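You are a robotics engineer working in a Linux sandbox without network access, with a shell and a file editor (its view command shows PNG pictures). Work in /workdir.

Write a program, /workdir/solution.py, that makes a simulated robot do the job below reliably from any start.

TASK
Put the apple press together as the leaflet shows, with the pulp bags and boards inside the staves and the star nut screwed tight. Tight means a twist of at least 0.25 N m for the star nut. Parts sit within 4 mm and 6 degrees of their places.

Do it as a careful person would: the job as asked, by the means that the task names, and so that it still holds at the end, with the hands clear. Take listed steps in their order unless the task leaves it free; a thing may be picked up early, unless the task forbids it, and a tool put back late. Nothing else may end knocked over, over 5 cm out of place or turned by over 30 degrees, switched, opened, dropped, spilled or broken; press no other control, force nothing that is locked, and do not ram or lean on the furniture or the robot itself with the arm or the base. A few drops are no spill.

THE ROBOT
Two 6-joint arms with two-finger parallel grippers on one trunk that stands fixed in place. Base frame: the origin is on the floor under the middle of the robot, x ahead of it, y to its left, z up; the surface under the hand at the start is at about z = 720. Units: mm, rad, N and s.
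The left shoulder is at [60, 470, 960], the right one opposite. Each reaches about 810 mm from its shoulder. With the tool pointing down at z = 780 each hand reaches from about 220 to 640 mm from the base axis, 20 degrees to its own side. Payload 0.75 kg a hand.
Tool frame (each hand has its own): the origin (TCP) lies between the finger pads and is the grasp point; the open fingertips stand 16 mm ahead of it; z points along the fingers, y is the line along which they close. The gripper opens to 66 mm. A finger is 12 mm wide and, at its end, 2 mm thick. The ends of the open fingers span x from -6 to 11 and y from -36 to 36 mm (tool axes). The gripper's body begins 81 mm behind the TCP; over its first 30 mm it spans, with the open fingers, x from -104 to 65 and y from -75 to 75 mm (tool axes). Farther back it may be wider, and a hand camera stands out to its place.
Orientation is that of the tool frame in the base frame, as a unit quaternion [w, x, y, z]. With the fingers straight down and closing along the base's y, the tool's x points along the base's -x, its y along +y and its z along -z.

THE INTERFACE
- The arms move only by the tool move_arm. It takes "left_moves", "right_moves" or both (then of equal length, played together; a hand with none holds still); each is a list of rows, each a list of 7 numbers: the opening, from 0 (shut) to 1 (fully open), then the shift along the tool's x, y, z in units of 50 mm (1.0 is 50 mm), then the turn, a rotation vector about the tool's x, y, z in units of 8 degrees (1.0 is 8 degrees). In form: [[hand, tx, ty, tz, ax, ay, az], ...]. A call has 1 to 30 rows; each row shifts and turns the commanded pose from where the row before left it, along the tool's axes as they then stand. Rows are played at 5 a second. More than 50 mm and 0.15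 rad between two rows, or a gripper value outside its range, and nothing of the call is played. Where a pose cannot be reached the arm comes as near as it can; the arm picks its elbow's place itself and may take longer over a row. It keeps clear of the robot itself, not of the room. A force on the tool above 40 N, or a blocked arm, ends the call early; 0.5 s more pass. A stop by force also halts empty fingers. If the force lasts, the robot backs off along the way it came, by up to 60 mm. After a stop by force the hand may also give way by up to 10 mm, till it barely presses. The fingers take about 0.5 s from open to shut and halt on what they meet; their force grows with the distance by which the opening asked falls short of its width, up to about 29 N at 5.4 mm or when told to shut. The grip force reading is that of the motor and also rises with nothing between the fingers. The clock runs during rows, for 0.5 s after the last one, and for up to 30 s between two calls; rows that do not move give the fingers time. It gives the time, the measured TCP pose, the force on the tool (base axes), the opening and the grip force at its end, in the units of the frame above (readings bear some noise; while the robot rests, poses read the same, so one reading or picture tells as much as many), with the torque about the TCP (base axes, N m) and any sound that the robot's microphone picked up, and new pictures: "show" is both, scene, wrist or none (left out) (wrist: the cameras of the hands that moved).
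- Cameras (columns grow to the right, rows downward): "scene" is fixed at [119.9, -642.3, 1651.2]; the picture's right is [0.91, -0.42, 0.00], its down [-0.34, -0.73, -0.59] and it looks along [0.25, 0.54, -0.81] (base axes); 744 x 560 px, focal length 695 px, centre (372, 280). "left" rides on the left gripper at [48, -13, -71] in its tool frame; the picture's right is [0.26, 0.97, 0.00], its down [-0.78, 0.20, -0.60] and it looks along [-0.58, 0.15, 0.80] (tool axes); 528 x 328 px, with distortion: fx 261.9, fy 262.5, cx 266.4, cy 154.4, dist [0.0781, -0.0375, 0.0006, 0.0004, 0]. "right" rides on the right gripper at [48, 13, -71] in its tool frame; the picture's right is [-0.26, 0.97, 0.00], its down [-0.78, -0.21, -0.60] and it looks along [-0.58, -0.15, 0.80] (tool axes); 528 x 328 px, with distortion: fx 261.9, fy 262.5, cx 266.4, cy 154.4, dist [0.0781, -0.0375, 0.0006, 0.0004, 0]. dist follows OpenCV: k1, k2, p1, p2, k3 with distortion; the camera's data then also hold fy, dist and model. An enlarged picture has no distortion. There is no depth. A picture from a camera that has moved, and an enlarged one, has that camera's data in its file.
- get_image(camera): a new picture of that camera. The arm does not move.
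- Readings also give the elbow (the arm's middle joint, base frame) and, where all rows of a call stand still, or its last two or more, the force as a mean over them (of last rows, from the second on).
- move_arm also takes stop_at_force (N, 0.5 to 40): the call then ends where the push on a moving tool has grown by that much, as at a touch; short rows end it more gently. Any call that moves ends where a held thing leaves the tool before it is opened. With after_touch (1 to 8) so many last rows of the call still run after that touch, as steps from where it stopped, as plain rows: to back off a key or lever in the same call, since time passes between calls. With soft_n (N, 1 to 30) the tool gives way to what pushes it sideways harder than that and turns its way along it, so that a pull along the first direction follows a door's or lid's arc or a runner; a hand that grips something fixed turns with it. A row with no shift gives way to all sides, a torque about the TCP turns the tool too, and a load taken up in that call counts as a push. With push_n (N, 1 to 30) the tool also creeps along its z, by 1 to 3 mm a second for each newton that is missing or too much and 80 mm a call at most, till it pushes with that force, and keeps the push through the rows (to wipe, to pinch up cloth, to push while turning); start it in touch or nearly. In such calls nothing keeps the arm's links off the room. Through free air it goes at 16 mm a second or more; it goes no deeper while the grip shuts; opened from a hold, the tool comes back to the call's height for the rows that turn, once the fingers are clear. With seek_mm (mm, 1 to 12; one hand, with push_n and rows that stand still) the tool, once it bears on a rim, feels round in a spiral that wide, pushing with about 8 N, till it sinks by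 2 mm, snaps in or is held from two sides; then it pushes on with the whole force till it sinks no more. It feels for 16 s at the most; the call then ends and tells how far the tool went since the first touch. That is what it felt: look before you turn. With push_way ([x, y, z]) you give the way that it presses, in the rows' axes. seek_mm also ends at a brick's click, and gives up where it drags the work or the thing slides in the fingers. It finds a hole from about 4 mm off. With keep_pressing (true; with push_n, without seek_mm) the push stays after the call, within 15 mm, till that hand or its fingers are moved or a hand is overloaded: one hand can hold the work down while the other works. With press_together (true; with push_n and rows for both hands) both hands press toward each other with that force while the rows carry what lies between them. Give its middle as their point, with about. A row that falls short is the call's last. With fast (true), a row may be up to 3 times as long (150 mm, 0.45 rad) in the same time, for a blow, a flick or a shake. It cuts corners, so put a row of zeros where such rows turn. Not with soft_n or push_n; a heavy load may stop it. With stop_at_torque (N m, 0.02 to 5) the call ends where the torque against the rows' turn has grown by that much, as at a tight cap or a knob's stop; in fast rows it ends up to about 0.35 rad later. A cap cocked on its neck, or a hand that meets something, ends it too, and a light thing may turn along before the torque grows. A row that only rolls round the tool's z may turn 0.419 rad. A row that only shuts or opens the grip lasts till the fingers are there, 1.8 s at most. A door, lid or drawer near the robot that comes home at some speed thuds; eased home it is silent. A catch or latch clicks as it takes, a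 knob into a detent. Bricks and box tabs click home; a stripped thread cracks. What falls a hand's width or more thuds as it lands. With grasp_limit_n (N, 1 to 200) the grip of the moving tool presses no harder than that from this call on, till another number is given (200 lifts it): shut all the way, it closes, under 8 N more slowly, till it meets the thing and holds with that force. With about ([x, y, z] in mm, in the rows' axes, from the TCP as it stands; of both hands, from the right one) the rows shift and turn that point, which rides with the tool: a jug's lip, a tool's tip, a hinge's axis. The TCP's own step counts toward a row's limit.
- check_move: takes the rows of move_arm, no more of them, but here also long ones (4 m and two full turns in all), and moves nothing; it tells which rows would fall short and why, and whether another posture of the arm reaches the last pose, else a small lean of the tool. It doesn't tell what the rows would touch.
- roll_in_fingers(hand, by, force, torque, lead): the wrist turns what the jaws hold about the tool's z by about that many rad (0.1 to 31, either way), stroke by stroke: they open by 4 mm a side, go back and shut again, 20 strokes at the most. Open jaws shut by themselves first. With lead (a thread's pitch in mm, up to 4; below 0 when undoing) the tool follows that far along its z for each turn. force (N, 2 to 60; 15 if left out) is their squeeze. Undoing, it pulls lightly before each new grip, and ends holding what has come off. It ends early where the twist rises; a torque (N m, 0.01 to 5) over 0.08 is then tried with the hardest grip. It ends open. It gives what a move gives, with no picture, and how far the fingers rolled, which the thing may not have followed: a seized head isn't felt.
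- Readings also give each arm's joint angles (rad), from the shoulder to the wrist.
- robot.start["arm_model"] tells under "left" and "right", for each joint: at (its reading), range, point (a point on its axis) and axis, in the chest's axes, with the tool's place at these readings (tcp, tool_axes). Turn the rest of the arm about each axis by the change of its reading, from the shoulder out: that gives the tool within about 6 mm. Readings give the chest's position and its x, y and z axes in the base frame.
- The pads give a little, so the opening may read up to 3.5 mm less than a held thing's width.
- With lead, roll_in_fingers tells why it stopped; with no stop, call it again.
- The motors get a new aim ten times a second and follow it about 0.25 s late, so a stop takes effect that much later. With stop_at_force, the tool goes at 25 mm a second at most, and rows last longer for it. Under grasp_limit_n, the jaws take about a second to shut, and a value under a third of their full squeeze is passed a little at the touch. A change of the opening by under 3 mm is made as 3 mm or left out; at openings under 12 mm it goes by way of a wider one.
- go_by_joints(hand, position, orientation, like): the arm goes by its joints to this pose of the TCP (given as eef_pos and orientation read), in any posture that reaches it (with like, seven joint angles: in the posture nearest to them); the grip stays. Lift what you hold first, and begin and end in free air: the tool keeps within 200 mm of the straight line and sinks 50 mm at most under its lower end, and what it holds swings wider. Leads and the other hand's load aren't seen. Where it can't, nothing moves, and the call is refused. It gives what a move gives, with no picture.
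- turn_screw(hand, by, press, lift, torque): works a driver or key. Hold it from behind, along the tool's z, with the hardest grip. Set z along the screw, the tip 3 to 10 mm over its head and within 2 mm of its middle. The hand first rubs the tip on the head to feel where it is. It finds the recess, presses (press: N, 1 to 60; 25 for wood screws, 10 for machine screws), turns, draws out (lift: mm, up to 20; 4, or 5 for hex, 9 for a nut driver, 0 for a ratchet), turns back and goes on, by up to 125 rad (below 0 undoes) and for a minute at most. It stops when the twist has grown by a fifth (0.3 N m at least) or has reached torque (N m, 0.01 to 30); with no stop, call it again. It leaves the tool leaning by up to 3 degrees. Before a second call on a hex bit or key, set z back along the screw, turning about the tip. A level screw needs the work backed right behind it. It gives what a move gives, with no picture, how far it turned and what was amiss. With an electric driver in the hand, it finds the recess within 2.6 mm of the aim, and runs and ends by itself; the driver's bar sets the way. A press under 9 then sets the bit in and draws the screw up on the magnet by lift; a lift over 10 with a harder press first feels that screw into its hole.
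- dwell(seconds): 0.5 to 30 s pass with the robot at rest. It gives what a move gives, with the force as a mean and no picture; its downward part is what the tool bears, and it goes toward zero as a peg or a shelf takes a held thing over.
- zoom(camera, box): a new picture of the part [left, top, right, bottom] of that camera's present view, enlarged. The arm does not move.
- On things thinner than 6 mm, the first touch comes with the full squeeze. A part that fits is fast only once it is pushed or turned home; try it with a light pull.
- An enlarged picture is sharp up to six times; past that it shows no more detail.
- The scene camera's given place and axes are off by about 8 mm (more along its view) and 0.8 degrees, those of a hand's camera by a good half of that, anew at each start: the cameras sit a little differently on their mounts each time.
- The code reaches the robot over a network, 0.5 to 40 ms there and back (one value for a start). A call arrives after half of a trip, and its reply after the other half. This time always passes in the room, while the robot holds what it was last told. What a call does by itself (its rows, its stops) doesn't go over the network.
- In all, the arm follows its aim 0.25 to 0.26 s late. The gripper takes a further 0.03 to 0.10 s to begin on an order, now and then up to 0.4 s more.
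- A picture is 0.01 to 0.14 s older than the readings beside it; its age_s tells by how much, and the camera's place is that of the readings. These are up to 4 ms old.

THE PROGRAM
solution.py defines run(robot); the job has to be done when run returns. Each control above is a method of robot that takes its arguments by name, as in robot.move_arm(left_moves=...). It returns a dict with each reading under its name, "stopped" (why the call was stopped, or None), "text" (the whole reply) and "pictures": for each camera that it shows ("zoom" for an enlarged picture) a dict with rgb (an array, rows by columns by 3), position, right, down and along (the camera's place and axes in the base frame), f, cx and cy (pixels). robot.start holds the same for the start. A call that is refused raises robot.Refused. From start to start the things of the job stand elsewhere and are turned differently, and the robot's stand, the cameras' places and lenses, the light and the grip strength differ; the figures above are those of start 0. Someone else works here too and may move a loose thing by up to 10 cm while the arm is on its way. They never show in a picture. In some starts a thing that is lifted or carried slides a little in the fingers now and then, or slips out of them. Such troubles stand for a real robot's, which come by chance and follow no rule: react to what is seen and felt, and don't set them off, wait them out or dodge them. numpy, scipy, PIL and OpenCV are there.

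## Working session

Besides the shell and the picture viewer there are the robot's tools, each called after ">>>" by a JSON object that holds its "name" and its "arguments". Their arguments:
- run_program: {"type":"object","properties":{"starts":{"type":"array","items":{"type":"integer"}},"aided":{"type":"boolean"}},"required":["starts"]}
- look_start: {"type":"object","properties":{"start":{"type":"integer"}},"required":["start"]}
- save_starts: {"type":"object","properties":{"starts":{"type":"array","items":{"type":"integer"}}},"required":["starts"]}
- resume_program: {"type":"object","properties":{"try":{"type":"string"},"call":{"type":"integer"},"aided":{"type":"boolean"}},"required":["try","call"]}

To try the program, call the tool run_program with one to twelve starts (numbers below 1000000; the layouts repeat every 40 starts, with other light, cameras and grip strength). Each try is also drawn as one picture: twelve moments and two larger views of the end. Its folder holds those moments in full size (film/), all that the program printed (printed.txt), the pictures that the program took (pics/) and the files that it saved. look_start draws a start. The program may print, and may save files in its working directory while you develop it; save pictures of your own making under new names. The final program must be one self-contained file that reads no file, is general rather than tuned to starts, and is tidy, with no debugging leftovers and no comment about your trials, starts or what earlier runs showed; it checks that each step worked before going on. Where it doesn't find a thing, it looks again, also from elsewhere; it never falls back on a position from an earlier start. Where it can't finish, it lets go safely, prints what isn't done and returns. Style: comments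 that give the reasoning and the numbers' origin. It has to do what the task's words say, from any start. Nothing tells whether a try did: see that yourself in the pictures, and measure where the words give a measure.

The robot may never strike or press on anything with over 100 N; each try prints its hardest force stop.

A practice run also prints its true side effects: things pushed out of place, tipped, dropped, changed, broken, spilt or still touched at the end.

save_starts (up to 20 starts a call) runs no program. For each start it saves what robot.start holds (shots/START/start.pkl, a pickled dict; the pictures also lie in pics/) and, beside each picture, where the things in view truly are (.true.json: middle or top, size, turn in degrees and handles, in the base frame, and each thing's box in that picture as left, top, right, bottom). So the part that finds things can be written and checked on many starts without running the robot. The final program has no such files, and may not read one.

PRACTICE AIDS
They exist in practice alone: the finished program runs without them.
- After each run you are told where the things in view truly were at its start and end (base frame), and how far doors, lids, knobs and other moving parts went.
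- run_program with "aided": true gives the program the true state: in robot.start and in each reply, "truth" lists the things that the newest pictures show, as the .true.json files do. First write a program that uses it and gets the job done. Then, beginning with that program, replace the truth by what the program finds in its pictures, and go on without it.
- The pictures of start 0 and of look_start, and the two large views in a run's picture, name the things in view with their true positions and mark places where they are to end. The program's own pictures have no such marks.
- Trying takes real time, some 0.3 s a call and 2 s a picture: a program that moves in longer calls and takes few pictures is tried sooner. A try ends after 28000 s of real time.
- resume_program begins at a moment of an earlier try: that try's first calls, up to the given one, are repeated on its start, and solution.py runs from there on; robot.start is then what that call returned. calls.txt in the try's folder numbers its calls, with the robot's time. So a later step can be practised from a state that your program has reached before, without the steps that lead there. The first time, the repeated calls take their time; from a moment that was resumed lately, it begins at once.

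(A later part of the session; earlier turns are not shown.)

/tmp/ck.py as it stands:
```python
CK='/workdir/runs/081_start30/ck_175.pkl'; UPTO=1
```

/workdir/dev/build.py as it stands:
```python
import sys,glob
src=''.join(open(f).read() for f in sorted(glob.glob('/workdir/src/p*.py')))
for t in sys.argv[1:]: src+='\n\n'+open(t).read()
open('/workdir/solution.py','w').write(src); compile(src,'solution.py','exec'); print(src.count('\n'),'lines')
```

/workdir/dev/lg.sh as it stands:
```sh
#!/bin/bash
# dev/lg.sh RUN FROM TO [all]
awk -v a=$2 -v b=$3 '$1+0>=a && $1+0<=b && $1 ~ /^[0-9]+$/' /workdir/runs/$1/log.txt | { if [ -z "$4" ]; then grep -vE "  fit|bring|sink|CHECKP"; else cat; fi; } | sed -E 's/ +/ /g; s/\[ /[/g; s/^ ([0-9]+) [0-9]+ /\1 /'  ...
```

```bash
cd /workdir && ls runs | tail -5 && ls runs/084_start30 && wc -l src/*.py && cat src/p80_shoves.py
```

```text
080_start30
081_start30
082_start30
083_start30
084_start30
calls.txt
dbg
film
film.png
log.txt
pics
printed.txt
shove1.jpg
solution.py
   114 src/p10_geometry.py
   165 src/p15_bodies.py
    73 src/p20_kinematics.py
   128 src/p30_shapes.py
   132 src/p40_belief.py
   314 src/p45_pictures.py
   247 src/p50_arm.py
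   179 src/p60_cell.py
   105 src/p65_search.py
   214 src/p70_grasps.py
   507 src/p72_survey.py
   204 src/p74_plans.py
   293 src/p75_hands.py
   351 src/p80_shoves.py
   294 src/p90_job.py
  3320 total


# ------------------------------------------------------------------ shoves
# What no pinch can get hold of is first moved with the fingertips.  A toppled bag is wider than the fingers open.
# On its round side it can be rolled into them; or else it is steered to the work board and tipped up over that
# board's edge.  A flat thing that lies too far out is dragged nearer, and one that has landed on its edge is felled.

TIP = np.array([3.0, 0.0, 16.0])    # midway between the fingers' ends, in the tool's axes
OVERHANG = 0.3                      # the share of a thing's radius that may stick out over the table's edge
# Lengths and radii.  Fingertips 44 mm apart cannot make a bag follow a much tighter bend than these.
PUSHES = [*product((30, 70, 120), (130, -130, 320, -320, 1e5)), *product((15, 30, 45), (60, -60)), (15, 1e5)]


def pointing(tilt, roll=0.0):
    """The tool with its fingertips at the origin, leaning from straight down towards x.  Angles in degrees."""
    return turn(Y, rad(180 - tilt)) @ turn(Z, rad(roll)) @ shift(*-TIP)


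def bend(length, radius):
    """The pose reached by going so far along x while turning left with this radius."""
    return shift(y=radius) @ turn(Z, length / radius) @ shift(y=-radius)


def footing(thing, axis):
    """A frame on the table under a thing's middle, x along one of the thing's axes, and how it would lie on that."""
    place = shift(*thing.middle[:2], TABLE) @ turn(Z, math.atan2(thing.T[1, axis], thing.T[0, axis]))
    return place, thing.kind.resting(inv(place) @ thing.T)


class Shove:
    """Tool poses that should leave a thing at `end`: in free air, just short of it, a row apart, and in free air.

    In a "drag" the hand bears down on the thing all the way, and in a "scoop" it takes it up at the end.
    """

    def __init__(self, cell, thing, tools, opening, end, manner="push"):
        self.thing, self.opening, self.end, self.manner, self.cost = thing, opening, end, manner, np.inf
        ways = np.array([tools, tools @ shift(*TIP) @ turn(Z, math.pi) @ shift(*-TIP)])     # the hand either way round
        options = [(strain(q, tools).max(), arm, tools, q) for arm in cell.arms
                   for tools, q in zip(ways, arm.joints_for(ways)) if np.abs(np.diff(q, axis=0)).max() < 0.5]
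        for cost, arm, tools, q in sorted((o for o in options if o[0] < np.inf), key=lambda o: o[0]):
            obstacles = cell.obstacles(None, but=[thing])
            solids = (arm.solids(posture, opening) for posture in [*q[1:-2:4], *q[[-2, -1, 0]]])
            if all(Placed(s[:2]).gap(obstacles, 2) >= 2 and Placed(s[2:]).gap(obstacles, 8) >= 8 for s in solids):
                self.cost, self.arm, self.tools = cost + 3 * cell.repeats(tools), arm, tools
                break

    def __bool__(self):
        return bool(self.cost < np.inf)


class Shoves(Hands):
    """Planning and making shoves."""

    def __init__(self, robot):
        super().__init__(robot)
        self.pushed = []        # from where to where the fingertips have pushed or dragged something
        self.fumbles = 0        # how often a bag has got away from a scoop

    def repeats(self, tools):
        """How often such a shove has been made before.  As it is wanted again, it cannot have done its work."""
        return sum(np.abs(tools[[2, -2], :3, 3] - ends).max() < 14 for ends in self.pushed)

    def open_lane(self, thing, poses, rolling=False):
        """Whether a thing can go on through these poses.

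        It may brush past things and leave a work board, but it cannot climb one unless it is rolling.
        """
        points, others = thing.kind.mesh.points, self.neighbours(thing)
        heights = apply(poses[0], points)[:, 2]
        feet = points[heights < heights.min() + BOARD_TOP - TABLE]
        core = points[::9] + OVERHANG * (thing.kind.mesh.middle - points[::9])
        was_over, room = self.on_board(apply(poses[0], feet), 3).any(), Placed(thing.solids(poses[0])).gap(others, 4)
        for T in poses[1:]:
            over = self.on_board(apply(T, feet), 3).any()
            if (over > (was_over or rolling) or not self.uncluttered(apply(T, core)).all()
                    or Placed(thing.solids(T)).gap(others, 4) < min(room, max(room, 0) - 3)):
                return False
            was_over = over
        return True

    # A toppled bag.

    def scooping(self, bag):
        """Take a bag that lies on its round side from across, with one finger under that side.

        Pushed by this finger, it rolls by about 22 degrees before it slides.  The pads then hold it if they are
        within 33 degrees of square to its flat face, and as it is lifted it swings square to them.  The hand
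        slants towards one of its ends, so that it need not lie level to stand the bag on the other.
        """
        scoops = []
        for side in (1, -1):
            hub = pose(apply(bag.T, (0, 0, 42.5))) @ turn(Z, math.atan2(bag.T[1, 2], bag.T[0, 2]) + side * math.pi / 2)
            lying = inv(hub) @ bag.T
            before = math.degrees(math.atan2(-lying[0, 1], -lying[2, 1]))       # how far it has rolled already
            rolled = max(before, 22)
            push = 5 + rolled - before
            if not (-12 < before < 100 and self.open_lane(
                    bag, [bag.T, hub @ shift(push - 3) @ turn(Y, rad(rolled - before)) @ lying], rolling=True)):
                continue
            way = [hub @ shift(x) for x in np.linspace(-2, push, 8)]
            for tilt, slant, height in product((48, 42, 36, 28, 18, 8), (34, -34, 42, -42, 26, -26), (6, 10, 15)):
                askew = 90 - tilt - rolled
                # The lower fingertip goes so far past the round side's widest point, and stays so high over the ground.
                depth = min((50 - height - 52 * math.sin(rad(tilt))) / math.cos(rad(tilt)), 20)
                if -15 < askew < 33 and depth > 5:
                    hand = pointing(tilt, 90) @ shift(*TIP) @ shift(-14 * np.sign(slant), FULL_OPENING / 2 - 52, depth)
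                    hand = hand @ turn(Y, rad(slant)) @ shift(*-TIP)
                    tools = [way[0] @ hand @ shift(z=-50), *(way @ hand), shift(z=35) @ way[-1] @ hand]
                    end = shift(z=35) @ way[-1] @ turn(Y, rad(90 - tilt - before)) @ shift(depth - 9) @ lying
                    scoop = Shove(self, bag, np.array(tools), FULL_OPENING, end, "scoop")
                    scoop.cost += max(askew - 26, 0) / 12 + max(12 - depth, 0) / 5 + abs(abs(slant) - 36) / 12
                    scoops.append(scoop)
        return min(scoops, key=lambda scoop: scoop.cost, default=None)

    # It lies as `rest` on the frame `place`, and is pushed along that frame's x.

    def tipping(self, bag, place, rest, edge):
        """Push the bag's far end till its foot meets an edge, and on in an arc about that edge till it stands."""
        x, y, _ = (inv(edge) @ place)[:3, 3]
        pivot = edge @ shift(0, y, BOARD_TOP - TABLE)
        end = pivot @ turn(Y, math.pi / 2) @ inv(pivot) @ edge @ shift(-42.5, y) @ rest
        if not (-120 < x < -38 and abs(y) < 129 and abs(heading(inv(edge) @ place)) < rad(20)
                and self.open_lane(bag, [place @ rest, edge @ shift(-47, y) @ rest])
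                and Placed(bag.solids(end)).gap(self.neighbours(bag), 20) >= 20):
            return None
        # The tips start 24 mm up its end face, 6 mm short of it.  These radii keep them on it with 5 to 15 N.
        # It trails them by 8 to 16 degrees and stands only from 80 on, so they go well over and ease it back a little.
        arc = [pivot @ pose(rot(Y * rad(a)) @ X * -np.interp(a, (10, 45, 80, 110), (80, 78, 83, 87)))
               @ pointing(np.interp(a, (14, 60), (30, 20))) for a in (*range(10, 109, 7), 110, 107, 104)]
        inwards = np.clip(y, -115, 115) - y     # the tips keep 20 mm from the board's corner
        # Where something is in a finger's way, the tips keep closer together and off the middle, and start steeper.
        for (short, up, tilt), (opening, aside) in product(((53, 24, 30), (51, 28, 16)),
                                                           ((20, 0), (14, 0), (14, 6), (14, -6), (14, 11), (14, -11))):
            start = pose(apply(place, (-short, 0, up)), edge[:3, :3]) @ pointing(tilt)
            shares = np.arange(0, 1, 7 / apart(arc[0], start)[0])
            tools = [start @ shift(z=-55), *(nudged(start, difference(arc[0], start) * s) for s in shares), *arc,
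                     shift(z=40) @ arc[-1]]
            asides = np.interp(range(len(tools)), (2, len(shares) + 3), (aside, inwards))
            tools = np.array([pose(offset * edge[:3, 1]) @ T for offset, T in zip(asides, tools)])
            shove = Shove(self, bag, tools, opening, end)
            if shove:
                shove.cost += abs(aside) / 6 + max(abs(y) - 75, 0) / 12     # near a corner it stands less firmly
                return shove
        return None

    def steering(self, bag, place, rest, length, radius):
        """Push the bag with the fingertips well apart, so that it follows them round a bend."""
        places = [place @ bend(s, radius) for s in range(-10, length + 1, 5)]
        level = self.level_under(BAG, places[-1], rest, OVERHANG)
        if not (level and self.open_lane(bag, [p @ rest for p in places[2::4] + places[-1:]])):
            return None
        # Its end is flat and high.  Its side is met low down, or it would roll; there it either slopes or overhangs.
        low = 12 + (BOARD_TOP - TABLE) * self.on_board(place[None, :3, 3])[0]
        # Close to the robot the hand can only lean the other way, and a finger's edge does the pushing.
        if abs(rest[0, 2]) > 0.7:
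            stances = [(47, 25, 30), (48, 28, 14), (50, 30, 4), (55, 30, -12), (60, 30, -25)]
        elif rest[2, 1] > 0:
            stances = [(50, low, 15), (49, low, 30), (50, low, 0), (52, low, -15)]
        else:
            stances = [(38, low, 50), (54, 28, 14), (57, 30, 0), (62, 30, -15)]
        for k, (x, z, tilt) in enumerate(stances):
            tools = np.array(places + [places[-3]]) @ shift(-x, -600 / radius, z) @ pointing(tilt)
            tools = np.array([tools[0] @ shift(z=-55), *tools, tools[-1] @ shift(z=-55)])
            shove = Shove(self, bag, tools, 44, shift(z=level - TABLE) @ places[-1] @ rest)
            if shove:
                shove.cost += k / 3
                return shove
        return None

    def righting(self, bag):
        """The first shove on the best way to stand a bag up: some pushes, as in parking, and then the tip."""
        quarters = [turn(Z, rad(90 * k)) for k in range(4)]
        edges = [footing(*self.all_of(MAT), 0)[0] @ quarter @ shift(-135) for quarter in quarters]

        place, rest = footing(bag, 2)
        goals = [edge @ shift(-75, y) for edge in edges for y in range(-105, 106, 30)
                 if self.tipping(bag, edge @ shift(-75, y), rest, edge)]
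        goals = np.reshape(goals, (-1, 4, 4))

        def remoteness(T):
            far = np.linalg.norm(goals[:, :2, 3] - apply(T, BAG.mesh.middle)[:2], axis=1)
            return np.min(np.maximum(far - 25, 0) / 35 + 2.5 * np.abs(goals[:, :3, 1] @ T[:3, 2]), initial=20)

        # The most promising way is followed up first, and a push is worked out only when its turn has come.
        queue, been, best = [(0, 0, place, rest, None, None)], set(), (np.inf, None)
        while queue and queue[0][0] < best[0] and len(been) < 300:
            _, cost, place, rest, push, first = queue.pop(0)
            there = place @ bend(*push) if push else place
            key = (*np.round(there[:2, 3] / 20), *np.round((there @ rest)[:2, 2] * 4))
            shove = push and key not in been and self.steering(bag, place, rest, *push)
            if push and not shove:
                continue
            been.add(key)
            cost, first = cost + (shove.cost / 2 if push else 0), first or shove
            for place, rest in [(there @ quarter, inv(quarter) @ rest) for quarter in quarters]:
                lengthwise = abs(rest[0, 2]) > 0.7
                for tip in filter(None, (self.tipping(bag, place, rest, edge) for edge in edges if lengthwise)):
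                    best = min(best, (cost + tip.cost, first or tip), key=lambda b: b[0])
                for push in PUSHES:
                    further = cost + (1 if lengthwise else 1.4) + push[0] / 200
                    queue.append((further + remoteness(place @ bend(*push) @ rest), further, place, rest, push, first))
            queue.sort(key=lambda entry: entry[0])
        return best[1]

    # A flat thing out of reach.

    def holds_on(self, thing, arm, raised):
        """Tool poses and openings with which one pad's edge bears on a thing's top and the other finger hangs free.

        The fingers are slippery but for their pads, which face each other.  So the hand leans, and is rolled so that
        one finger is the lower; with each hold comes how low, from 0 to 1 at 5 mm over the ground.  A thing that is
        `raised` on a work board is pressed only where that bears it.
        """
        points, body = apply(thing.T, thing.kind.mesh.points), Placed(thing.solids())
        rim, away = points[points[:, 2] > points[:, 2].max() - 2.5], thing.middle - shoulder(arm.sign)
        spots = np.array([p + 9 * unit((thing.middle - p) * [1, 1, 0]) for p in rim[::len(rim) // 24 + 1]])
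        spots, height = spots[self.on_board(spots) >= raised], 2 * thing.kind.mesh.middle[2]
        for spot, tilt, aside, roll in product(spots, (28, 36, 44, 52), (0, 20, -20), (90, 65, 115)):
            stance = pose(spot) @ turn(Z, math.atan2(away[1], away[0]) + rad(aside)) @ pointing(tilt, roll)
            for opening in (13, 15, 18, 22):
                T = stance @ shift(y=-opening / 2)
                if opening * T[2, 1] < height - 5 and Placed(hand_solids(T, opening)[1:2]).gap(body, 3) >= 3:
                    yield T, opening, opening * T[2, 1] / (height - 5)
                    break

    def dragging(self, thing):
        """The drag that best brings a flat thing towards where it can be taken.

        One that is propped on a work board's edge is held by its high side, which lays it flat on that board.
        """
        arm, (place, rest), drags = self.nearest_arm(thing.middle), footing(thing, 0), []
        rest = thing.kind.resting(pose(R=rot(np.cross(rest[:3, 2], Z) * np.sign(rest[2, 2]))) @ rest)
        home = unit((shoulder(arm.sign) - thing.middle) * [1, 1, 0])
        before = BOARD_TOP if self.on_board(apply(thing.T, thing.kind.mesh.corners), 4).any() else TABLE
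        for degrees, length in product(range(-90, 91, 30), (40, 70, 100)):
            way = [pose(rot(Z * rad(degrees)) @ home * s) for s in range(0, length + 1, 5)]
            level = self.level_under(thing.kind, way[-1] @ place, rest)
            if level and self.open_lane(thing, way[::2] @ shift(z=before - TABLE) @ place @ rest):
                end = shift(z=level - TABLE) @ way[-1] @ place @ rest
                cost = min(self.taking(Berth(self, thing, end, LIFT, 8.5)), 3 * DETOUR) + 2 * (level != before)
                drags.append((cost + abs(degrees) / 60 - way[-1][:3, 3] @ home / 100, way, end))
        holds = list(self.holds_on(thing, arm, before == BOARD_TOP))
        for _, way, end in sorted(drags, key=lambda d: d[0])[:4]:
            path = np.array([shift(z=30), shift(z=8), *way, shift(z=40) @ way[-1]])
            shoves = [(Shove(self, thing, path @ T, opening, end, "drag"), low) for T, opening, low in holds]
            best, _ = min(shoves, key=lambda pair: pair[0].cost + pair[1], default=(None, 0))
            if best:
                return best
        return None

    # Anything else.

    def jab(self, thing, place, end):
        """A push along x from a frame within a thing, with the hand leaning that way or else as its reach demands."""
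        away, body = thing.middle - shoulder(self.nearest_arm(thing.middle).sign), Placed(thing.solids())
        for aim, tilt in product((heading(place), math.atan2(away[1], away[0])), (30, 15, 50)):
            line = np.array([pose(apply(place, X * s)) @ turn(Z, aim) @ pointing(tilt) for s in range(-120, 40, 4)])
            k = next((k for k, T in enumerate(line[:-8]) if Placed(hand_solids(T, 14)).gap(body, 1) < 1), 0)
            tools = [line[k - 3] @ shift(z=-55), *line[k - 3:k + 8], line[k + 5], line[k + 5] @ shift(z=-55)]
            shove = k >= 3 and Shove(self, thing, np.array(tools), 14, end)
            if shove:
                return shove
        return None

    def poking(self, thing):
        """The short push that does most good, if any: it fells what stands on edge and shifts what is hemmed in."""
        points, others, pokes = apply(thing.T, thing.kind.mesh.points), self.neighbours(thing), []

        def plight(T):
            taking = self.taking(Berth(self, thing, T, LIFT, 5))
            return min(taking, 4 * DETOUR) - Placed(thing.solids(T)).gap(others, 60) / 20

        foot = shift(z=points[:, 2].min() - TABLE) @ footing(thing, 2 * (45 < lean(thing.T) < 135))[0]
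        for place in [foot @ turn(Z, rad(degrees)) for degrees in range(0, 360, 30)]:
            along, aside, up = apply(inv(place), points).T
            front, top = float(along.max()), float(up.max())
            thin = front < 0.35 * top
            motion = shift(front) @ turn(Y, math.pi / 2) @ shift(-front) if thin else shift(28)
            end = place @ motion @ inv(place) @ thing.T
            # What is to slide is met low down or, if something is in the way there, near its top.
            aims = [(0, np.clip(top / 2, 7, 24))] * (not thin) + [(aside[up > top - 3].mean(), top - 11)] * (top > 30)
            shove = self.open_lane(thing, [thing.T, end]) and next(
                filter(None, (self.jab(thing, place @ shift(0, *aim), end) for aim in aims)), None)
            if shove:
                pokes.append((plight(end) + shove.cost / 2 - 3 * thin, shove))
        cost, shove = min(pokes, key=lambda poke: poke[0], default=(np.inf, None))
        return shove if cost < plight(thing.T) else None

    def handy(self, thing):
        return not toppled(thing) and self.taking(self.source(thing)) < 3 * DETOUR

    def coaxing(self, thing):
        """A shove that leads straight to a thing's being handy, if there is one."""
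        if thing.kind in (BOARD, BLOCK, WASHER):
            return self.poking(thing) if 35 < lean(thing.T) < 145 else self.dragging(thing)
        first, second = (self.scooping, self.righting) if self.fumbles < 3 else (self.righting, self.scooping)
        return toppled(thing) and (first(thing) or second(thing))

    def hindrance(self, thing):
        """A loose part that has to be moved aside, with nearer ones perhaps, before a thing can be got at."""
        things = self.things
        parts = [t for t in things if t.kind in (BOARD, BLOCK, WASHER, NUT) and t is not thing and not t.seat
                 and math.dist(t.middle, thing.middle) < 300 and self.handy(t)]
        for part in sorted(parts, key=lambda t: math.dist(t.middle, thing.middle)):
            self.things = [t for t in self.things if t is not part]
            if self.handy(thing) or self.coaxing(thing):
                break
        else:
            part = None
        self.things = things
        return part

    def scoop_up(self, scoop):
        """Shut the fingers, the lower one staying where it is, and lift.  Returns whether they hold the bag."""
        arm, T, rows = scoop.arm, scoop.tools[-2], []
        for opening in (60, 54, 48, 44):
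            arm.opening = opening
            rows += arm.rows_through([arm.joints_for(T @ shift(y=np.sign(T[2, 1]) * (opening - FULL_OPENING) / 2))])
        arm.send(rows)
        arm.pinch(opening)
        arm.glide(scoop.tools[-1] @ inv(T) @ arm.tool, speed=0.2, gain=0)
        if not 34 < arm.width < 50:     # the bag is 41 mm thick
            self.fumbles += 1
            self.let_go(arm, FULL_OPENING)
            return False
        scoop.thing.put(scoop.end, spread(4, 4))
        self.hold(arm, scoop.thing)
        scoop.thing.loosen(spread((3, 1, 3), 4), arm.tool @ shift(*PAD))
        return True

    def make(self, shove):
        """Returns whether the thing has to be found again.  Nothing is done if it is no longer where it was."""
        arm, tools = shove.arm, shove.tools
        self.go(self.other(arm), HOME)
        if not self.hover(arm, tools[0], shove.opening, shove.thing, (3, 4)):
            return False
        arm.glide(tools[1], speed=0.3)
        self.bring(arm, tools[1], tools[3], TIP, 1.5, 3)
        self.pushed.append(tools[[2, -2], :3, 3])
        arm.glide(tools[2], speed=0.15, gain=0)
        for _ in range(3):
            if shove.manner == "drag" and arm.lead < 7:     # with a lead of 9 mm the soft arm presses with about 6 N
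                tools[2:-1] = shift(z=max(arm.lead, 0) - 9) @ tools[2:-1]
                arm.glide(tools[2], speed=0.15, gain=0)
        arm.follow(list(arm.joints_for(tools[3:-1])), gain=0)
        if shove.manner == "scoop":
            return not self.scoop_up(shove)
        arm.glide(tools[-1], speed=0.15, gain=0)
        shove.thing.put(shove.end, spread(4, 4))
        return True
```

View /workdir/runs/084_start30/shove1.jpg

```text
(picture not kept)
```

```bash
cd /workdir && cat dev/mk.sh dev/t_res.py dev/t_snap.py && ls runs/075_start47/ | head -30 && diff /tmp/src_075/p80_shoves.py src/p80_shoves.py | grep -n -A12 -B3 "arc = " | head -80
```

```text
#!/bin/bash
# dev/mk.sh 'checkpoint glob' UPTO [tail]
echo "CK='/workdir/runs/$1'; UPTO=$2" > /tmp/ck.py
cd /workdir && python dev/build.py dev/harness.py dev/h_job.py /tmp/ck.py dev/t_res.py $3
# resume: the checkpoint is chosen by matching the robot's readings
import glob
def pick(robot,pattern):
    for f in sorted(glob.glob(pattern),reverse=True):
        c=restore(f)
        if all(np.abs(a.reading-read_joints(robot.start,a.name)).max()<.01 for a in c.arms): log('restored',f); return adopt(c)
    c=adopt(restore(sorted(glob.glob(pattern))[-1])); log('readings differ')
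    for a in c.arms: a.take(robot.start); a.anchor()
    return c
def run(robot):
    r=begin(robot); c=pick(robot,CK)
    try:
        for kind in dict.fromkeys(step[0].kind for step in STEPS[:UPTO]): c.put_in(kind)
    except Exception: log(traceback.format_exc()); print('FAILED',traceback.format_exc().splitlines()[-1])
    print('calls',r.n,'real',round(time.time()-T0),'cpu',round(time.process_time()),'seated',sum(t.seat is not None for t in c.things))
# pictures all through each shove
_mk=Shoves.make; SH=[0]
class Enough(BaseException): pass
def _snapmake(c,sh):
    _f=Arm.follow; _h=Hands.hover; ims=[]; o=c.other(sh.arm); SH[0]+=1
    def h(s,arm,*a):
        s.watch(arm,np.r_[samples(sh.thing),samples(sh.thing,sh.end)],list(arm.joints_for(sh.tools[::3])),sh.thing); return _h(s,arm,*a)
    def f(s,path,*a,**k):
        path=list(path); n=len(path); parts=[path[:n-16],path[n-16:n-9],path[n-9:n-6],path[n-6:n-4],path[n-4:n-2],path[n-2:]] if n>12 and k.get('gain')==0 and len(ims)==1 else [path]
        for p in parts:
            _f(s,p,*a,**k)
            if k.get('gain')==0:
                log('   shove step lead %.1f'%s.lead,'tip',apply(s.tool,TIP),'behind',apply(s.tool_at(p[-1]),TIP)-apply(s.tool,TIP),'F',vec(s,'wrist_force'))
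                ims.append(np.vstack([cv2.resize(c.picture(cam,np.r_[samples(sh.thing),samples(sh.thing,sh.end)],15).rgb,(300,220)) for cam in (c.scene,o.camera)]))
    Arm.follow=f; Hands.hover=h
    try: return _mk(c,sh)
    finally:
        Arm.follow=_f; Hands.hover=_h
        if ims: cv2.imwrite(f'shove{SH[0]}.jpg',np.hstack(ims)[...,::-1])
        if SH[0]>=MAXSH: raise Exception('enough')
Shoves.make=_snapmake
MAXSH=1
_rn=run
def run(robot):
    _rn(robot); r=robot.get_image(camera='scene')
calls.txt
ck_109.pkl
dbg
film
film.png
log.txt
pics
printed.txt
solution.py
105----
106->         if not (-120 < x < -38 and abs(y) < 129 and abs(heading(inv(edge) @ place)) < rad(20)
107-76,77c128,131
108:<         arc = [pivot @ pose(rot(Y * rad(a)) @ X * -np.interp(a, (10, 45, 80), (80, 78, 84)))
109-<                @ pointing(np.interp(a, (14, 60), (30, 20))) for a in np.linspace(10, 97, 13)]
110----
111->         # It trails them by 8 to 16 degrees and stands only from 80 on, so they go well over and ease it back a little.
112:>         arc = [pivot @ pose(rot(Y * rad(a)) @ X * -np.interp(a, (10, 45, 80, 110), (80, 78, 83, 87)))
113->                @ pointing(np.interp(a, (14, 60), (30, 20))) for a in (*range(10, 109, 7), 110, 107, 104)]
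114->         inwards = np.clip(y, -115, 115) - y     # the tips keep 20 mm from the board's corner
115-85c139,141
116-<             shove = Shove(self, bag, pose(aside * edge[:3, 1]) @ tools, opening, end)
117----
118->             asides = np.interp(range(len(tools)), (2, len(shares) + 3), (aside, inwards))
119->             tools = np.array([pose(offset * edge[:3, 1]) @ T for offset, T in zip(asides, tools)])
120->             shove = Shove(self, bag, tools, opening, end)
121-87c143
122-<                 shove.cost += abs(aside) / 6 + max(abs(y) - 75, 0) / 10     # near a corner it stands less firmly
123----
124->                 shove.cost += abs(aside) / 6 + max(abs(y) - 75, 0) / 12     # near a corner it stands less firmly
```

```bash
cd /workdir && dev/mk.sh '075_start47/ck_109.pkl' 1 dev/t_snap.py
```

```text
3526 lines
```

>>> {"name": "resume_program", "arguments": {"try": "075_start47", "call": 109}}

```text
start 47: the program ran to its end; ended at 280 s after 51 calls; force stops 0; side effects: press bag is still touched; picture: runs/085_start47/film.png
truly, at the start (base frame, mm): apple press pan middle [475.0, 73.0, 810.0], turned -85.0 degrees; oak stave middle [372.0, 440.0, 789.0], turned -90.0 degrees; oak stave middle [372.0, 396.0, 789.0], turned -90.0 degrees; oak stave middle [372.0, 352.0, 789.0], turned -90.0 degrees; oak stave middle [372.0, 308.0, 789.0], turned -90.0 degrees; oak stave middle [372.0, 264.0, 789.0], turned -90.0 degrees; oak stave middle [372.0, 220.0, 789.0], turned -90.0 degrees; oak stave middle [434.0, 440.0, 789.0], turned -90.0 degrees; oak stave middle [434.0, 396.0, 789.0], turned -90.0 degrees; oak stave middle [434.0, 352.0, 789.0], turned -90.0 degrees; oak stave middle [434.0, 308.0, 789.0],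 turned -90.0 degrees; oak stave middle [434.0, 264.0, 789.0], turned -90.0 degrees; oak stave middle [434.0, 220.0, 789.0], turned -90.0 degrees; basket hoop middle [555.0, 407.0, 751.0], turned 18.0 degrees; pulp bag middle [351.0, -83.0, 771.0], turned 0.0 degrees; half-round pressing board middle [574.0, -141.0, 737.0], turned -87.0 degrees
truly, at the end (base frame, mm): apple press pan middle [475.0, 73.0, 810.0], turned -85.0 degrees; oak stave middle [372.0, 440.0, 789.0], turned -90.0 degrees; oak stave middle [372.0, 396.0, 789.0], turned -90.0 degrees; oak stave middle [372.0, 352.0, 789.0], turned -90.0 degrees; oak stave middle [372.0, 308.0, 789.0], turned -90.0 degrees; oak stave middle [372.0, 264.0, 789.0], turned -90.0 degrees; oak stave middle [372.0, 220.0, 789.0], turned -90.0 degrees; oak stave middle [434.0, 440.0, 789.0], turned -90.0 degrees; oak stave middle [434.0, 396.0, 789.0], turned -90.0 degrees; oak stave middle [434.0, 352.0, 789.0], turned -90.0 degrees; oak stave middle [434.0, 308.0, 789.0], turned -90.0 degrees; oak stave middle [434.0, 264.0, 789.0], turned -90.0 degrees; oak stave middle [434.0, 220.0, 789.0], turned -90.0 degrees; basket hoop middle [555.0, 407.0, 751.0], turned 18.0 degrees; pulp bag middle [328.0, -21.0, 767.0], turned 3.0 degrees; half-round pressing board middle [574.0, -141.0, 737.0], turned -87.0 degrees
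Making sure again: stopped in row 6 (left hand): the held thing left the tool; the commanded pose is now the measured one
A bag has slipped out of the fingers.
FAILED Exception: enough
calls 159 real 219 cpu 21 seated 0
```

```bash
cd /workdir && ls runs/085_start47 && dev/lg.sh 085_start47 109 160 | tail -60
```

```text
calls.txt
dbg
film
film.png
log.txt
pics
printed.txt
shove1.jpg
solution.py
109 restored /workdir/runs/075_start47/ck_109.pkl
109 order bag0 bag6
109 plan bag0 left [351.33 -86.33 770.73] -> bag0 [486.94 69.36 750.03] cost 5.75 tilt 32 w 37.65 way [24.92 2.02 45. ]
119 STOP move_arm stopped in row 6 (left hand): the held thing left the tool; the commanded pose is now the measured one
120 LOST bag [350.86 -86.71 801.28] held
120 let go of nothing, width 0.00
133 cover 5
133 candidates bag 0.06 (325,-25) l4 | 0.06 (344,-26) l2 | 0.05 (318,0) l6 | 0.04 (352,0) l2
133 candidates bag 0.42 (368,-22) l88 | 0.28 (330,-25) l94 | 0.15 (357,-30) l88 | 0.12 (444,-36) l95
133 candidates bag 0.69 (353,-22) l90 | 0.12 (332,-27) l88 | 0.09 (449,-30) l92 | 0.04 (390,-29) l89
133 candidates bag 0.52 (356,-22) l91 | 0.42 (332,-21) l92 | 0.11 (456,-30) l87 | 0.10 (385,-27) l90
133 blobs bag [array([361., -37., 758.]), array([311., -7., 818.]), array([291., 3., 908.])]
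139 identify 1.33 bag
139 examine True bag at [353.1 -22.07 739.88] -> [353.24 -22.23 740.3 ] up [0. -1. 0.]
139 FOUND bag [353.24 -22.23 740.3 ] lean 89.85
149 shove step lead 1.8 tip [363.71 -35.62 755.9 ] behind [-1.36 -1.23 -1.7 ] F [8.5 6.5 -5.8]
152 shove step lead 1.6 tip [338.12 -35.31 755.77] behind [-0.4 -0.14 -1.57] F [7.1 5.1 -3. ]
157 shove step lead -2.3 tip [345.46 -35.51 784.63] behind [-0.1 0.88 2.29] F [6.8 6.1 -7.5]
159 scoop_up True width 35.90 tilt 43 tips in bag [-8.15 27.88 28.8 ] tool z [-0.9 -0.01 0.44] tool y [-0.02 1. -0.02] vs plan off [0. -0. 0.] [-0. 0. -0.]
159 make False scoop right bag cost 2.92 w 66.00 end [352.3 -22.17 790.3 ] lean 89.91 axis [0.05 1. 0. ] F [6.8 6.1 -7.5]
159 Traceback (most recent call last):
```

View /workdir/runs/085_start47/shove1.jpg

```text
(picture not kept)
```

```bash
cd /workdir && grep -n -A26 "def tipping" /tmp/src_075/p80_shoves.py; cat src/p90_job.py
```

```text
66:    def tipping(self, bag, place, rest, edge):
67-        """Push the bag's far end till its foot meets an edge, and on in an arc about that edge till it stands."""
68-        x, y, _ = (inv(edge) @ place)[:3, 3]
69-        pivot = edge @ shift(0, y, BOARD_TOP - TABLE)
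70-        end = pivot @ turn(Y, math.pi / 2) @ inv(pivot) @ edge @ shift(-42.5, y) @ rest
71-        if not (-120 < x < -40 and abs(y) < 110 and abs(heading(inv(edge) @ place)) < rad(20)
72-                and self.open_lane(bag, [place @ rest, edge @ shift(-47, y) @ rest])
73-                and Placed(bag.solids(end)).gap(self.neighbours(bag), 20) >= 20):
74-            return None
75-        # The tips start 24 mm up its end face, 6 mm short of it.  These radii keep them on it with 5 to 15 N.
76-        arc = [pivot @ pose(rot(Y * rad(a)) @ X * -np.interp(a, (10, 45, 80), (80, 78, 84)))
77-               @ pointing(np.interp(a, (14, 60), (30, 20))) for a in np.linspace(10, 97, 13)]
78-        # Where something is in a finger's way, the tips keep closer together and off the middle, and start steeper.
79-        for (short, up, tilt), (opening, aside) in product(((53, 24, 30), (51, 28, 16)),
80-                                                           ((20, 0), (14, 0), (14, 6), (14, -6), (14, 11), (14, -11))):
81-            start = pose(apply(place, (-short, 0, up)), edge[:3, :3]) @ pointing(tilt)
82-            shares = np.arange(0, 1, 7 / apart(arc[0], start)[0])
83-            tools = [start @ shift(z=-55), *(nudged(start, difference(arc[0], start) * s) for s in shares), *arc,
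84-                     shift(z=40) @ arc[-1]]
85-            shove = Shove(self, bag, pose(aside * edge[:3, 1]) @ tools, opening, end)
86-            if shove:
87-                shove.cost += abs(aside) / 6 + max(abs(y) - 75, 0) / 10     # near a corner it stands less firmly
88-                return shove
89-        return None
90-
91-    def steering(self, bag, place, rest, length, radius):
92-        """Push the bag with the fingertips well apart, so that it follows them round a bend."""


# --------------------------------------------------------------------- job

NUT_DOWN = 171.5        # the washer's top, over the table
TWIST = 0.45            # N m beyond the joints' friction.  The task asks 0.25; at about 1.1 the whole press turns.
FREE_RUN = rad(1200)    # the nut has 4 1/4 turns to go, so after its first stroke it surely runs free this far
CREEP = rad(4)          # a tight nut's twist grows by 0.1 N m a degree, so such a step cannot turn the press


class Job(Shoves):
    """The leaflet's steps, each part checked in its place before the next."""

    def __init__(self, robot):
        super().__init__(robot)
        self.tight, self.turned = False, 0.0
        self.friction = [0.15]      # the torques read on the nut while it ran free

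    def held(self):
        return [arm.load for arm in self.arms if arm.load]

    def haunts(self, thing):
        """The hollows under a thing into which it may have dropped: its seats, and the sockets of the staves."""
        seats = [seat for step in STEPS for seat in self.open_seats(step) if seat.kind is thing.kind]
        places = [self.pan.T @ seat.local for seat in seats]
        if thing.kind is STAVE:
            places += [T for T in self.all_of(TRAY)[0].T @ SOCKETS if self.vacant(STAVE, T)]
        aside = [np.linalg.norm((apply(T, thing.kind.mesh.middle) - thing.middle)[:2]) for T in places]
        return [places[k] for k in np.argsort(aside)[:2] if aside[k] < 25]

    def find_in_hand(self, thing):
        """Look for a held thing that may have swung far round between the pads.  Returns whether it was seen."""
        arm, before = thing.holder, thing.local
        for degrees in (25, -25, 50, -50, 0):
            thing.put(arm.tool @ shift(*PAD) @ turn(Y, rad(degrees)) @ shift(*-PAD) @ before, spread(1, 1), arm)
            if self.look(thing, [spread((5, 1, 5), (2, 9, 2))], arm.tool @ shift(*PAD), least=0.4):
                return True
        return False

    def set_down(self, thing):
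        """Put a held thing on the table by feel: standing or lying if it can be, or else just as it is held."""
        arm, rests = thing.holder, [rest for rest, _ in thing.kind.rests] + [thing.kind.resting(thing.T)]
        transfer = self.park(self.source(thing), rests)
        self.approach(arm, transfer.target.way[-1] @ transfer.goal @ transfer.grasp)
        self.sink(arm, transfer.goal, -2.0)
        self.let_go(arm, arm.gripped + 12)

    def find_pan_again(self):
        """Look for it with a free hand's camera.  It still stands flat, with all that is in it."""
        before, arm = self.pan.T, self.nearest_arm(self.pan.middle)
        arm = self.other(arm) if arm.load else arm

        def likeness(T):
            # It looks the same every 30 degrees, and is taken to have turned by the least of these.
            self.pan.put(shift(*(T - before)[:2, 3]) @ before @ turn(Z, wrap(heading(inv(before) @ T), rad(30))),
                         spread((5, 5, 0.1), (0.03, 0.03, 4)))
            return self.fit(self.pan, [picture]).likeness

        for _ in range(3):
            q = self.viewpoint(arm, samples(self.pan), (300, 450), (40, 85), lambda _, q: -2 * effort(arm.q, q), 0.7)
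            if q is not None:
                self.go(arm, q)
                picture = self.picture(arm.camera, samples(self.pan), 110)
                near = around(before[:3, 3], 130)
                best = max([before] + search_level(PAN, [picture], near, TABLE, 4), key=likeness)
                if likeness(best) > LIKE_ENOUGH and self.sight_pan(picture):
                    if apart(self.pan.T, before)[0] < 4:        # then it was the scene camera that was off
                        self.belief.restart(self.scene.block, np.diag(self.scene.doubt ** 2))
                        self.sighted.pop(self.scene, None)
                    return
                likeness(before)
        raise Stuck("the pan was lost")

    def find_again(self, thing):
        """Look for a thing that was moved or has fallen: where it was, then near there, then all over the table."""
        if thing is self.pan:
            return self.find_pan_again()
        if thing.holder and not thing.holder.dropped:
            if self.find_in_hand(thing):
                return
            self.set_down(thing)
        near, arm, thing.seat = around(thing.middle, 140), thing.holder, None
        places = [thing.T] if thing in self.things and not arm else []
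        self.things = [t for t in self.things if t is not thing]
        if arm:
            print(f"A {thing.kind.name} has slipped out of the fingers.")
            thing.put(thing.T, spread(4, 4))
            arm.load = None
            self.let_go(arm, arm.gripped + 8)
        if any(self.examine(thing, T) for T in places or self.haunts(thing)):
            return
        for region, least in ((near, SURE), (WORK_AREA, SURE), (near, UNSURE)):
            if self.track_down(thing, self.cover(region, 3), region, least):
                return
        raise Stuck(f"a {thing.kind.name} was lost")

    def recover(self, thing):
        """Find a thing again, and then each loose part that it seems to touch, which it may have pushed aside."""
        self.find_again(thing)
        for other in [t for kind in GRASPS for t in self.loose(kind) if t is not thing and not t.holder]:
            if Placed(other.solids()).gap(Placed(thing.solids()), 2) < 2 and not thing.holder:
                self.find_again(other)

    def draw_off(self, arm):
        """Get an arm that was stopped off whatever it has met."""
        if arm.dropped:
            raise Lost(arm.load)
        if arm.load:
            arm.glide(shift(z=25) @ arm.tool, gain=0)
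        else:
            self.let_go(arm, arm.width + 8)

    def attempt(self, step, *arguments):
        """Try a step.  If it is cut short, make sure again of where things are and return None."""
        try:
            return step(*arguments)
        except Stuck as trouble:
            print("Trying another way:", trouble)
            return None
        except (Interrupted, Lost) as trouble:
            print("Making sure again:", trouble)
            troubles = [trouble]
        for _ in range(6):
            try:
                if isinstance(troubles[-1], Lost):
                    self.recover(troubles[-1].thing)
                else:
                    self.draw_off(troubles[-1].arm)
                troubles.pop()
            except (Interrupted, Lost) as trouble:
                troubles = [t for t in troubles if isinstance(t, Lost)] + [trouble]
            if not troubles:
                return None
        raise Stuck("one mishap led to another")

    def coax(self, things):
        """Do something about one of these things, none of which is handy.  Returns False if nothing can be done."""
        for remedy, thing in product((self.coaxing, self.hindrance, self.poking), things):
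            found = remedy(thing)
            if isinstance(found, Thing):
                if self.take(self.park(self.source(found), [found.kind.rests[0][0]])):
                    self.set_down(found)
            elif found and self.make(found):
                self.recover(thing)
            if found:
                return True
        return False

    def move_once(self, seat, things, detour, whim, leeway):
        """One transfer towards a seat.  Returns the thing if it was put down or is held out, else None."""
        if any(thing.kind is not seat.kind for thing in self.held()):
            return self.set_down(*self.held())
        if not (self.held() or any(map(self.handy, things))) and self.coax(things):
            return None
        transfer = self.plan(seat, self.held() or things, detour, whim)
        thing = transfer.source.thing
        if not (thing.holder is transfer.arm or self.take(transfer)):
            return None
        if not transfer.target.way:
            self.approach(transfer.arm, transfer.goal @ inv(thing.local))
            return thing
        if not self.deliver(transfer, leeway if transfer.target.seat else (10, 2.5)):
            return None
        if not self.look(thing, [spread(0.5, 0.5), spread((4, 4, 1), (2, 2, 5)), spread((8, 8, 2), 10)]):
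            raise Lost(thing)
        if not transfer.target.seat and max(apart(levelled(thing, transfer.goal), thing.T)) < 5:
            thing.put(levelled(thing, transfer.goal), spread((0.8, 0.8, 0.3), (0.3, 0.3, 0.8)))
        return thing

    def fill(self, seat):
        things, stops, failures = self.loose(seat.kind), 0, 0
        for attempt in range(25):
            # The task allows 4 mm and 6 degrees.  Some of that is kept for what the cameras may miss, and a
            # board has to leave room for the staves as well.
            leeway = np.minimum(np.array((2.0, 3.2) if seat.kind is BOARD else (2.8, 4.0)) + attempt / 12, (3.2, 4.8))
            # Each stop makes another less welcome, lest a part be passed to and fro.  A failing hold is given up.
            detour = -DETOUR if self.held() and failures % 6 == 5 else DETOUR * 3 ** min(stops, 3)
            moved = self.attempt(self.move_once, seat, things, detour, min(0.4 * failures, 1.5), leeway)
            for thing in self.loose(seat.kind):
                if not thing.holder and (misfit(thing, self.pan.T @ seat.local) < leeway + 0.5).all():
                    thing.put(levelled(thing, self.pan.T @ seat.local), spread(0.8, 0.8), self.pan)
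                    thing.seat = seat
                    return
            stops, failures = (stops + 1, 0) if moved else (stops, failures + 1)
            things = [moved] if moved else things if failures < 3 else self.loose(seat.kind)
        raise Stuck(f"a {seat.kind.name} would not go into its place")

    # The nut.

    def follow_nut(self, nut):
        """See how far round and down the nut is.  Returns its height over the washer."""
        # It is glossy and may mirror the fingers, so less likeness than usual has to do.
        if not self.look(nut, [spread((0.5, 0.5, 1), (0.3, 0.3, 4)), spread(3, (2, 2, 15))], least=0.18):
            raise Lost(nut)
        return nut.T[2, 3] - TABLE - NUT_DOWN

    def spin(self, arm, nut, tool, stroke):
        """A quick stroke on a nut that should run free.  If it does not, all further strokes are slow."""
        try:
            self.wind(arm, tool, nut.T, stroke, gain=0, stop_at_torque=TWIST)
            free = arm.torque < TWIST
        except Interrupted:
            free = False
        self.turned += stroke if free else FREE_RUN

    def creep(self, arm, nut, tool, stroke):
        """A stroke of small steps.  The nut is tight where the twist has grown and the hand is held back."""
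        for step in range(round(stroke / CREEP)):
            start = wound(tool, nut.T, step * CREEP)
            self.wind(arm, start, nut.T, CREEP, gain=0)
            twist, behind = arm.torque - max(np.median(self.friction), 0.15), heading(arm.tool @ inv(start)) + CREEP
            if twist > TWIST and (behind > rad(1.5) or twist > 1.8 * TWIST):
                self.tight = True
                return
            self.friction.append(arm.torque)

    def screw(self, nut):
        """Stroke by stroke, with the hand leaning as far as its reach demands."""
        berths = [Berth(self, nut, nut.T, [], 8.5, toll, stroke=stroke) for toll, stroke in STROKES]
        grip = Transfer(self.arms, [(berth, Held(nut, berth.grasps)) for berth in berths])
        if not grip:
            raise Stuck("no hand can turn the nut")
        arm, stroke = grip.chosen().arm, grip.source.stroke
        self.watch(arm, samples(nut), self.sweep(arm, nut.T @ grip.grasp, nut.T, stroke), nut)
        if not self.reach(grip):
            return
        start = nut.T
        for _ in range(round(3 * 2 * math.pi / stroke)):
            height, tool = self.follow_nut(nut), nut.T @ grip.grasp
            # A nut that has slipped round is taken anew.
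            if apart(arm.tool, tool)[1] > 8 or apart(nut.T, start)[1] > 15 or not arm.pinch(grip.width):
                break
            quick = self.turned + stroke <= FREE_RUN and height > 1.5
            (self.spin if quick else self.creep)(arm, nut, shift(z=-1) @ tool, stroke)
            turned = wrap(heading(tool @ inv(arm.tool)) - stroke / 2) + stroke / 2
            nut.put(wound(nut.T, nut.T, turned) @ turn(Z, stroke), spread((0.5, 0.5, 1), (0.5, 0.5, 2)), self.pan)
            arm.set_opening(FULL_OPENING)
            if turned < stroke - rad(6) or self.tight:
                break
            end = shift(z=-PITCH * stroke / (2 * math.pi)) @ wound(tool, nut.T, stroke)
            self.wind(arm, end, nut.T, -stroke, gain=0.3)
        self.let_go(arm, FULL_OPENING)

    def tighten(self):
        nut, = self.all_of(NUT)
        for _ in range(10):
            if np.linalg.norm((nut.T - self.pan.T)[:2, 3]) > 8:
                nut.seat, self.turned = None, 0.0
                self.fill(NUT_SEAT)
            nut.seat = NUT_SEAT
            self.attempt(self.screw, nut)
            if self.tight:
                return
        raise Stuck("the nut would not come tight")

    # The whole job.

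    def put_in(self, kind):
        self.later = self.order(kind)
        for seat in list(self.later):
            del self.later[seat]
            self.fill(seat)
        print(f"Step done: {kind.name}")

    def work(self):
        for arm in self.arms:
            arm.anchor()
        self.survey()
        for kind in dict.fromkeys(step[0].kind for step in STEPS):
            self.put_in(kind)
        self.tighten()

    def undone(self):
        names = [seat.kind.name for step in STEPS for seat in self.open_seats(step)]
        parts = [f"put in {names.count(name)} x {name}" for name in dict.fromkeys(names)]
        return ", ".join(parts + ["screw the nut tight"] * (not self.tight))

    def withdraw(self):
        """Leave with empty hands, clear of the work."""
        for _ in range(4):
            for thing in self.held():
                self.attempt(self.set_down, thing)
        for arm in sorted(self.arms, key=lambda a: np.linalg.norm(a.tool[:3, 3] - shoulder(a.sign))):
            self.go(arm, HOME)


def run(robot):
    job = Job(robot)
    for step in (job.work, job.withdraw):
        try:
            step()
        except (Stuck, Lost, Interrupted, robot.Refused) as trouble:
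            print("Stopped:", trouble)
    print("Not done: " + job.undone() if job.undone() else "The press is put together and its nut is tight.")
```

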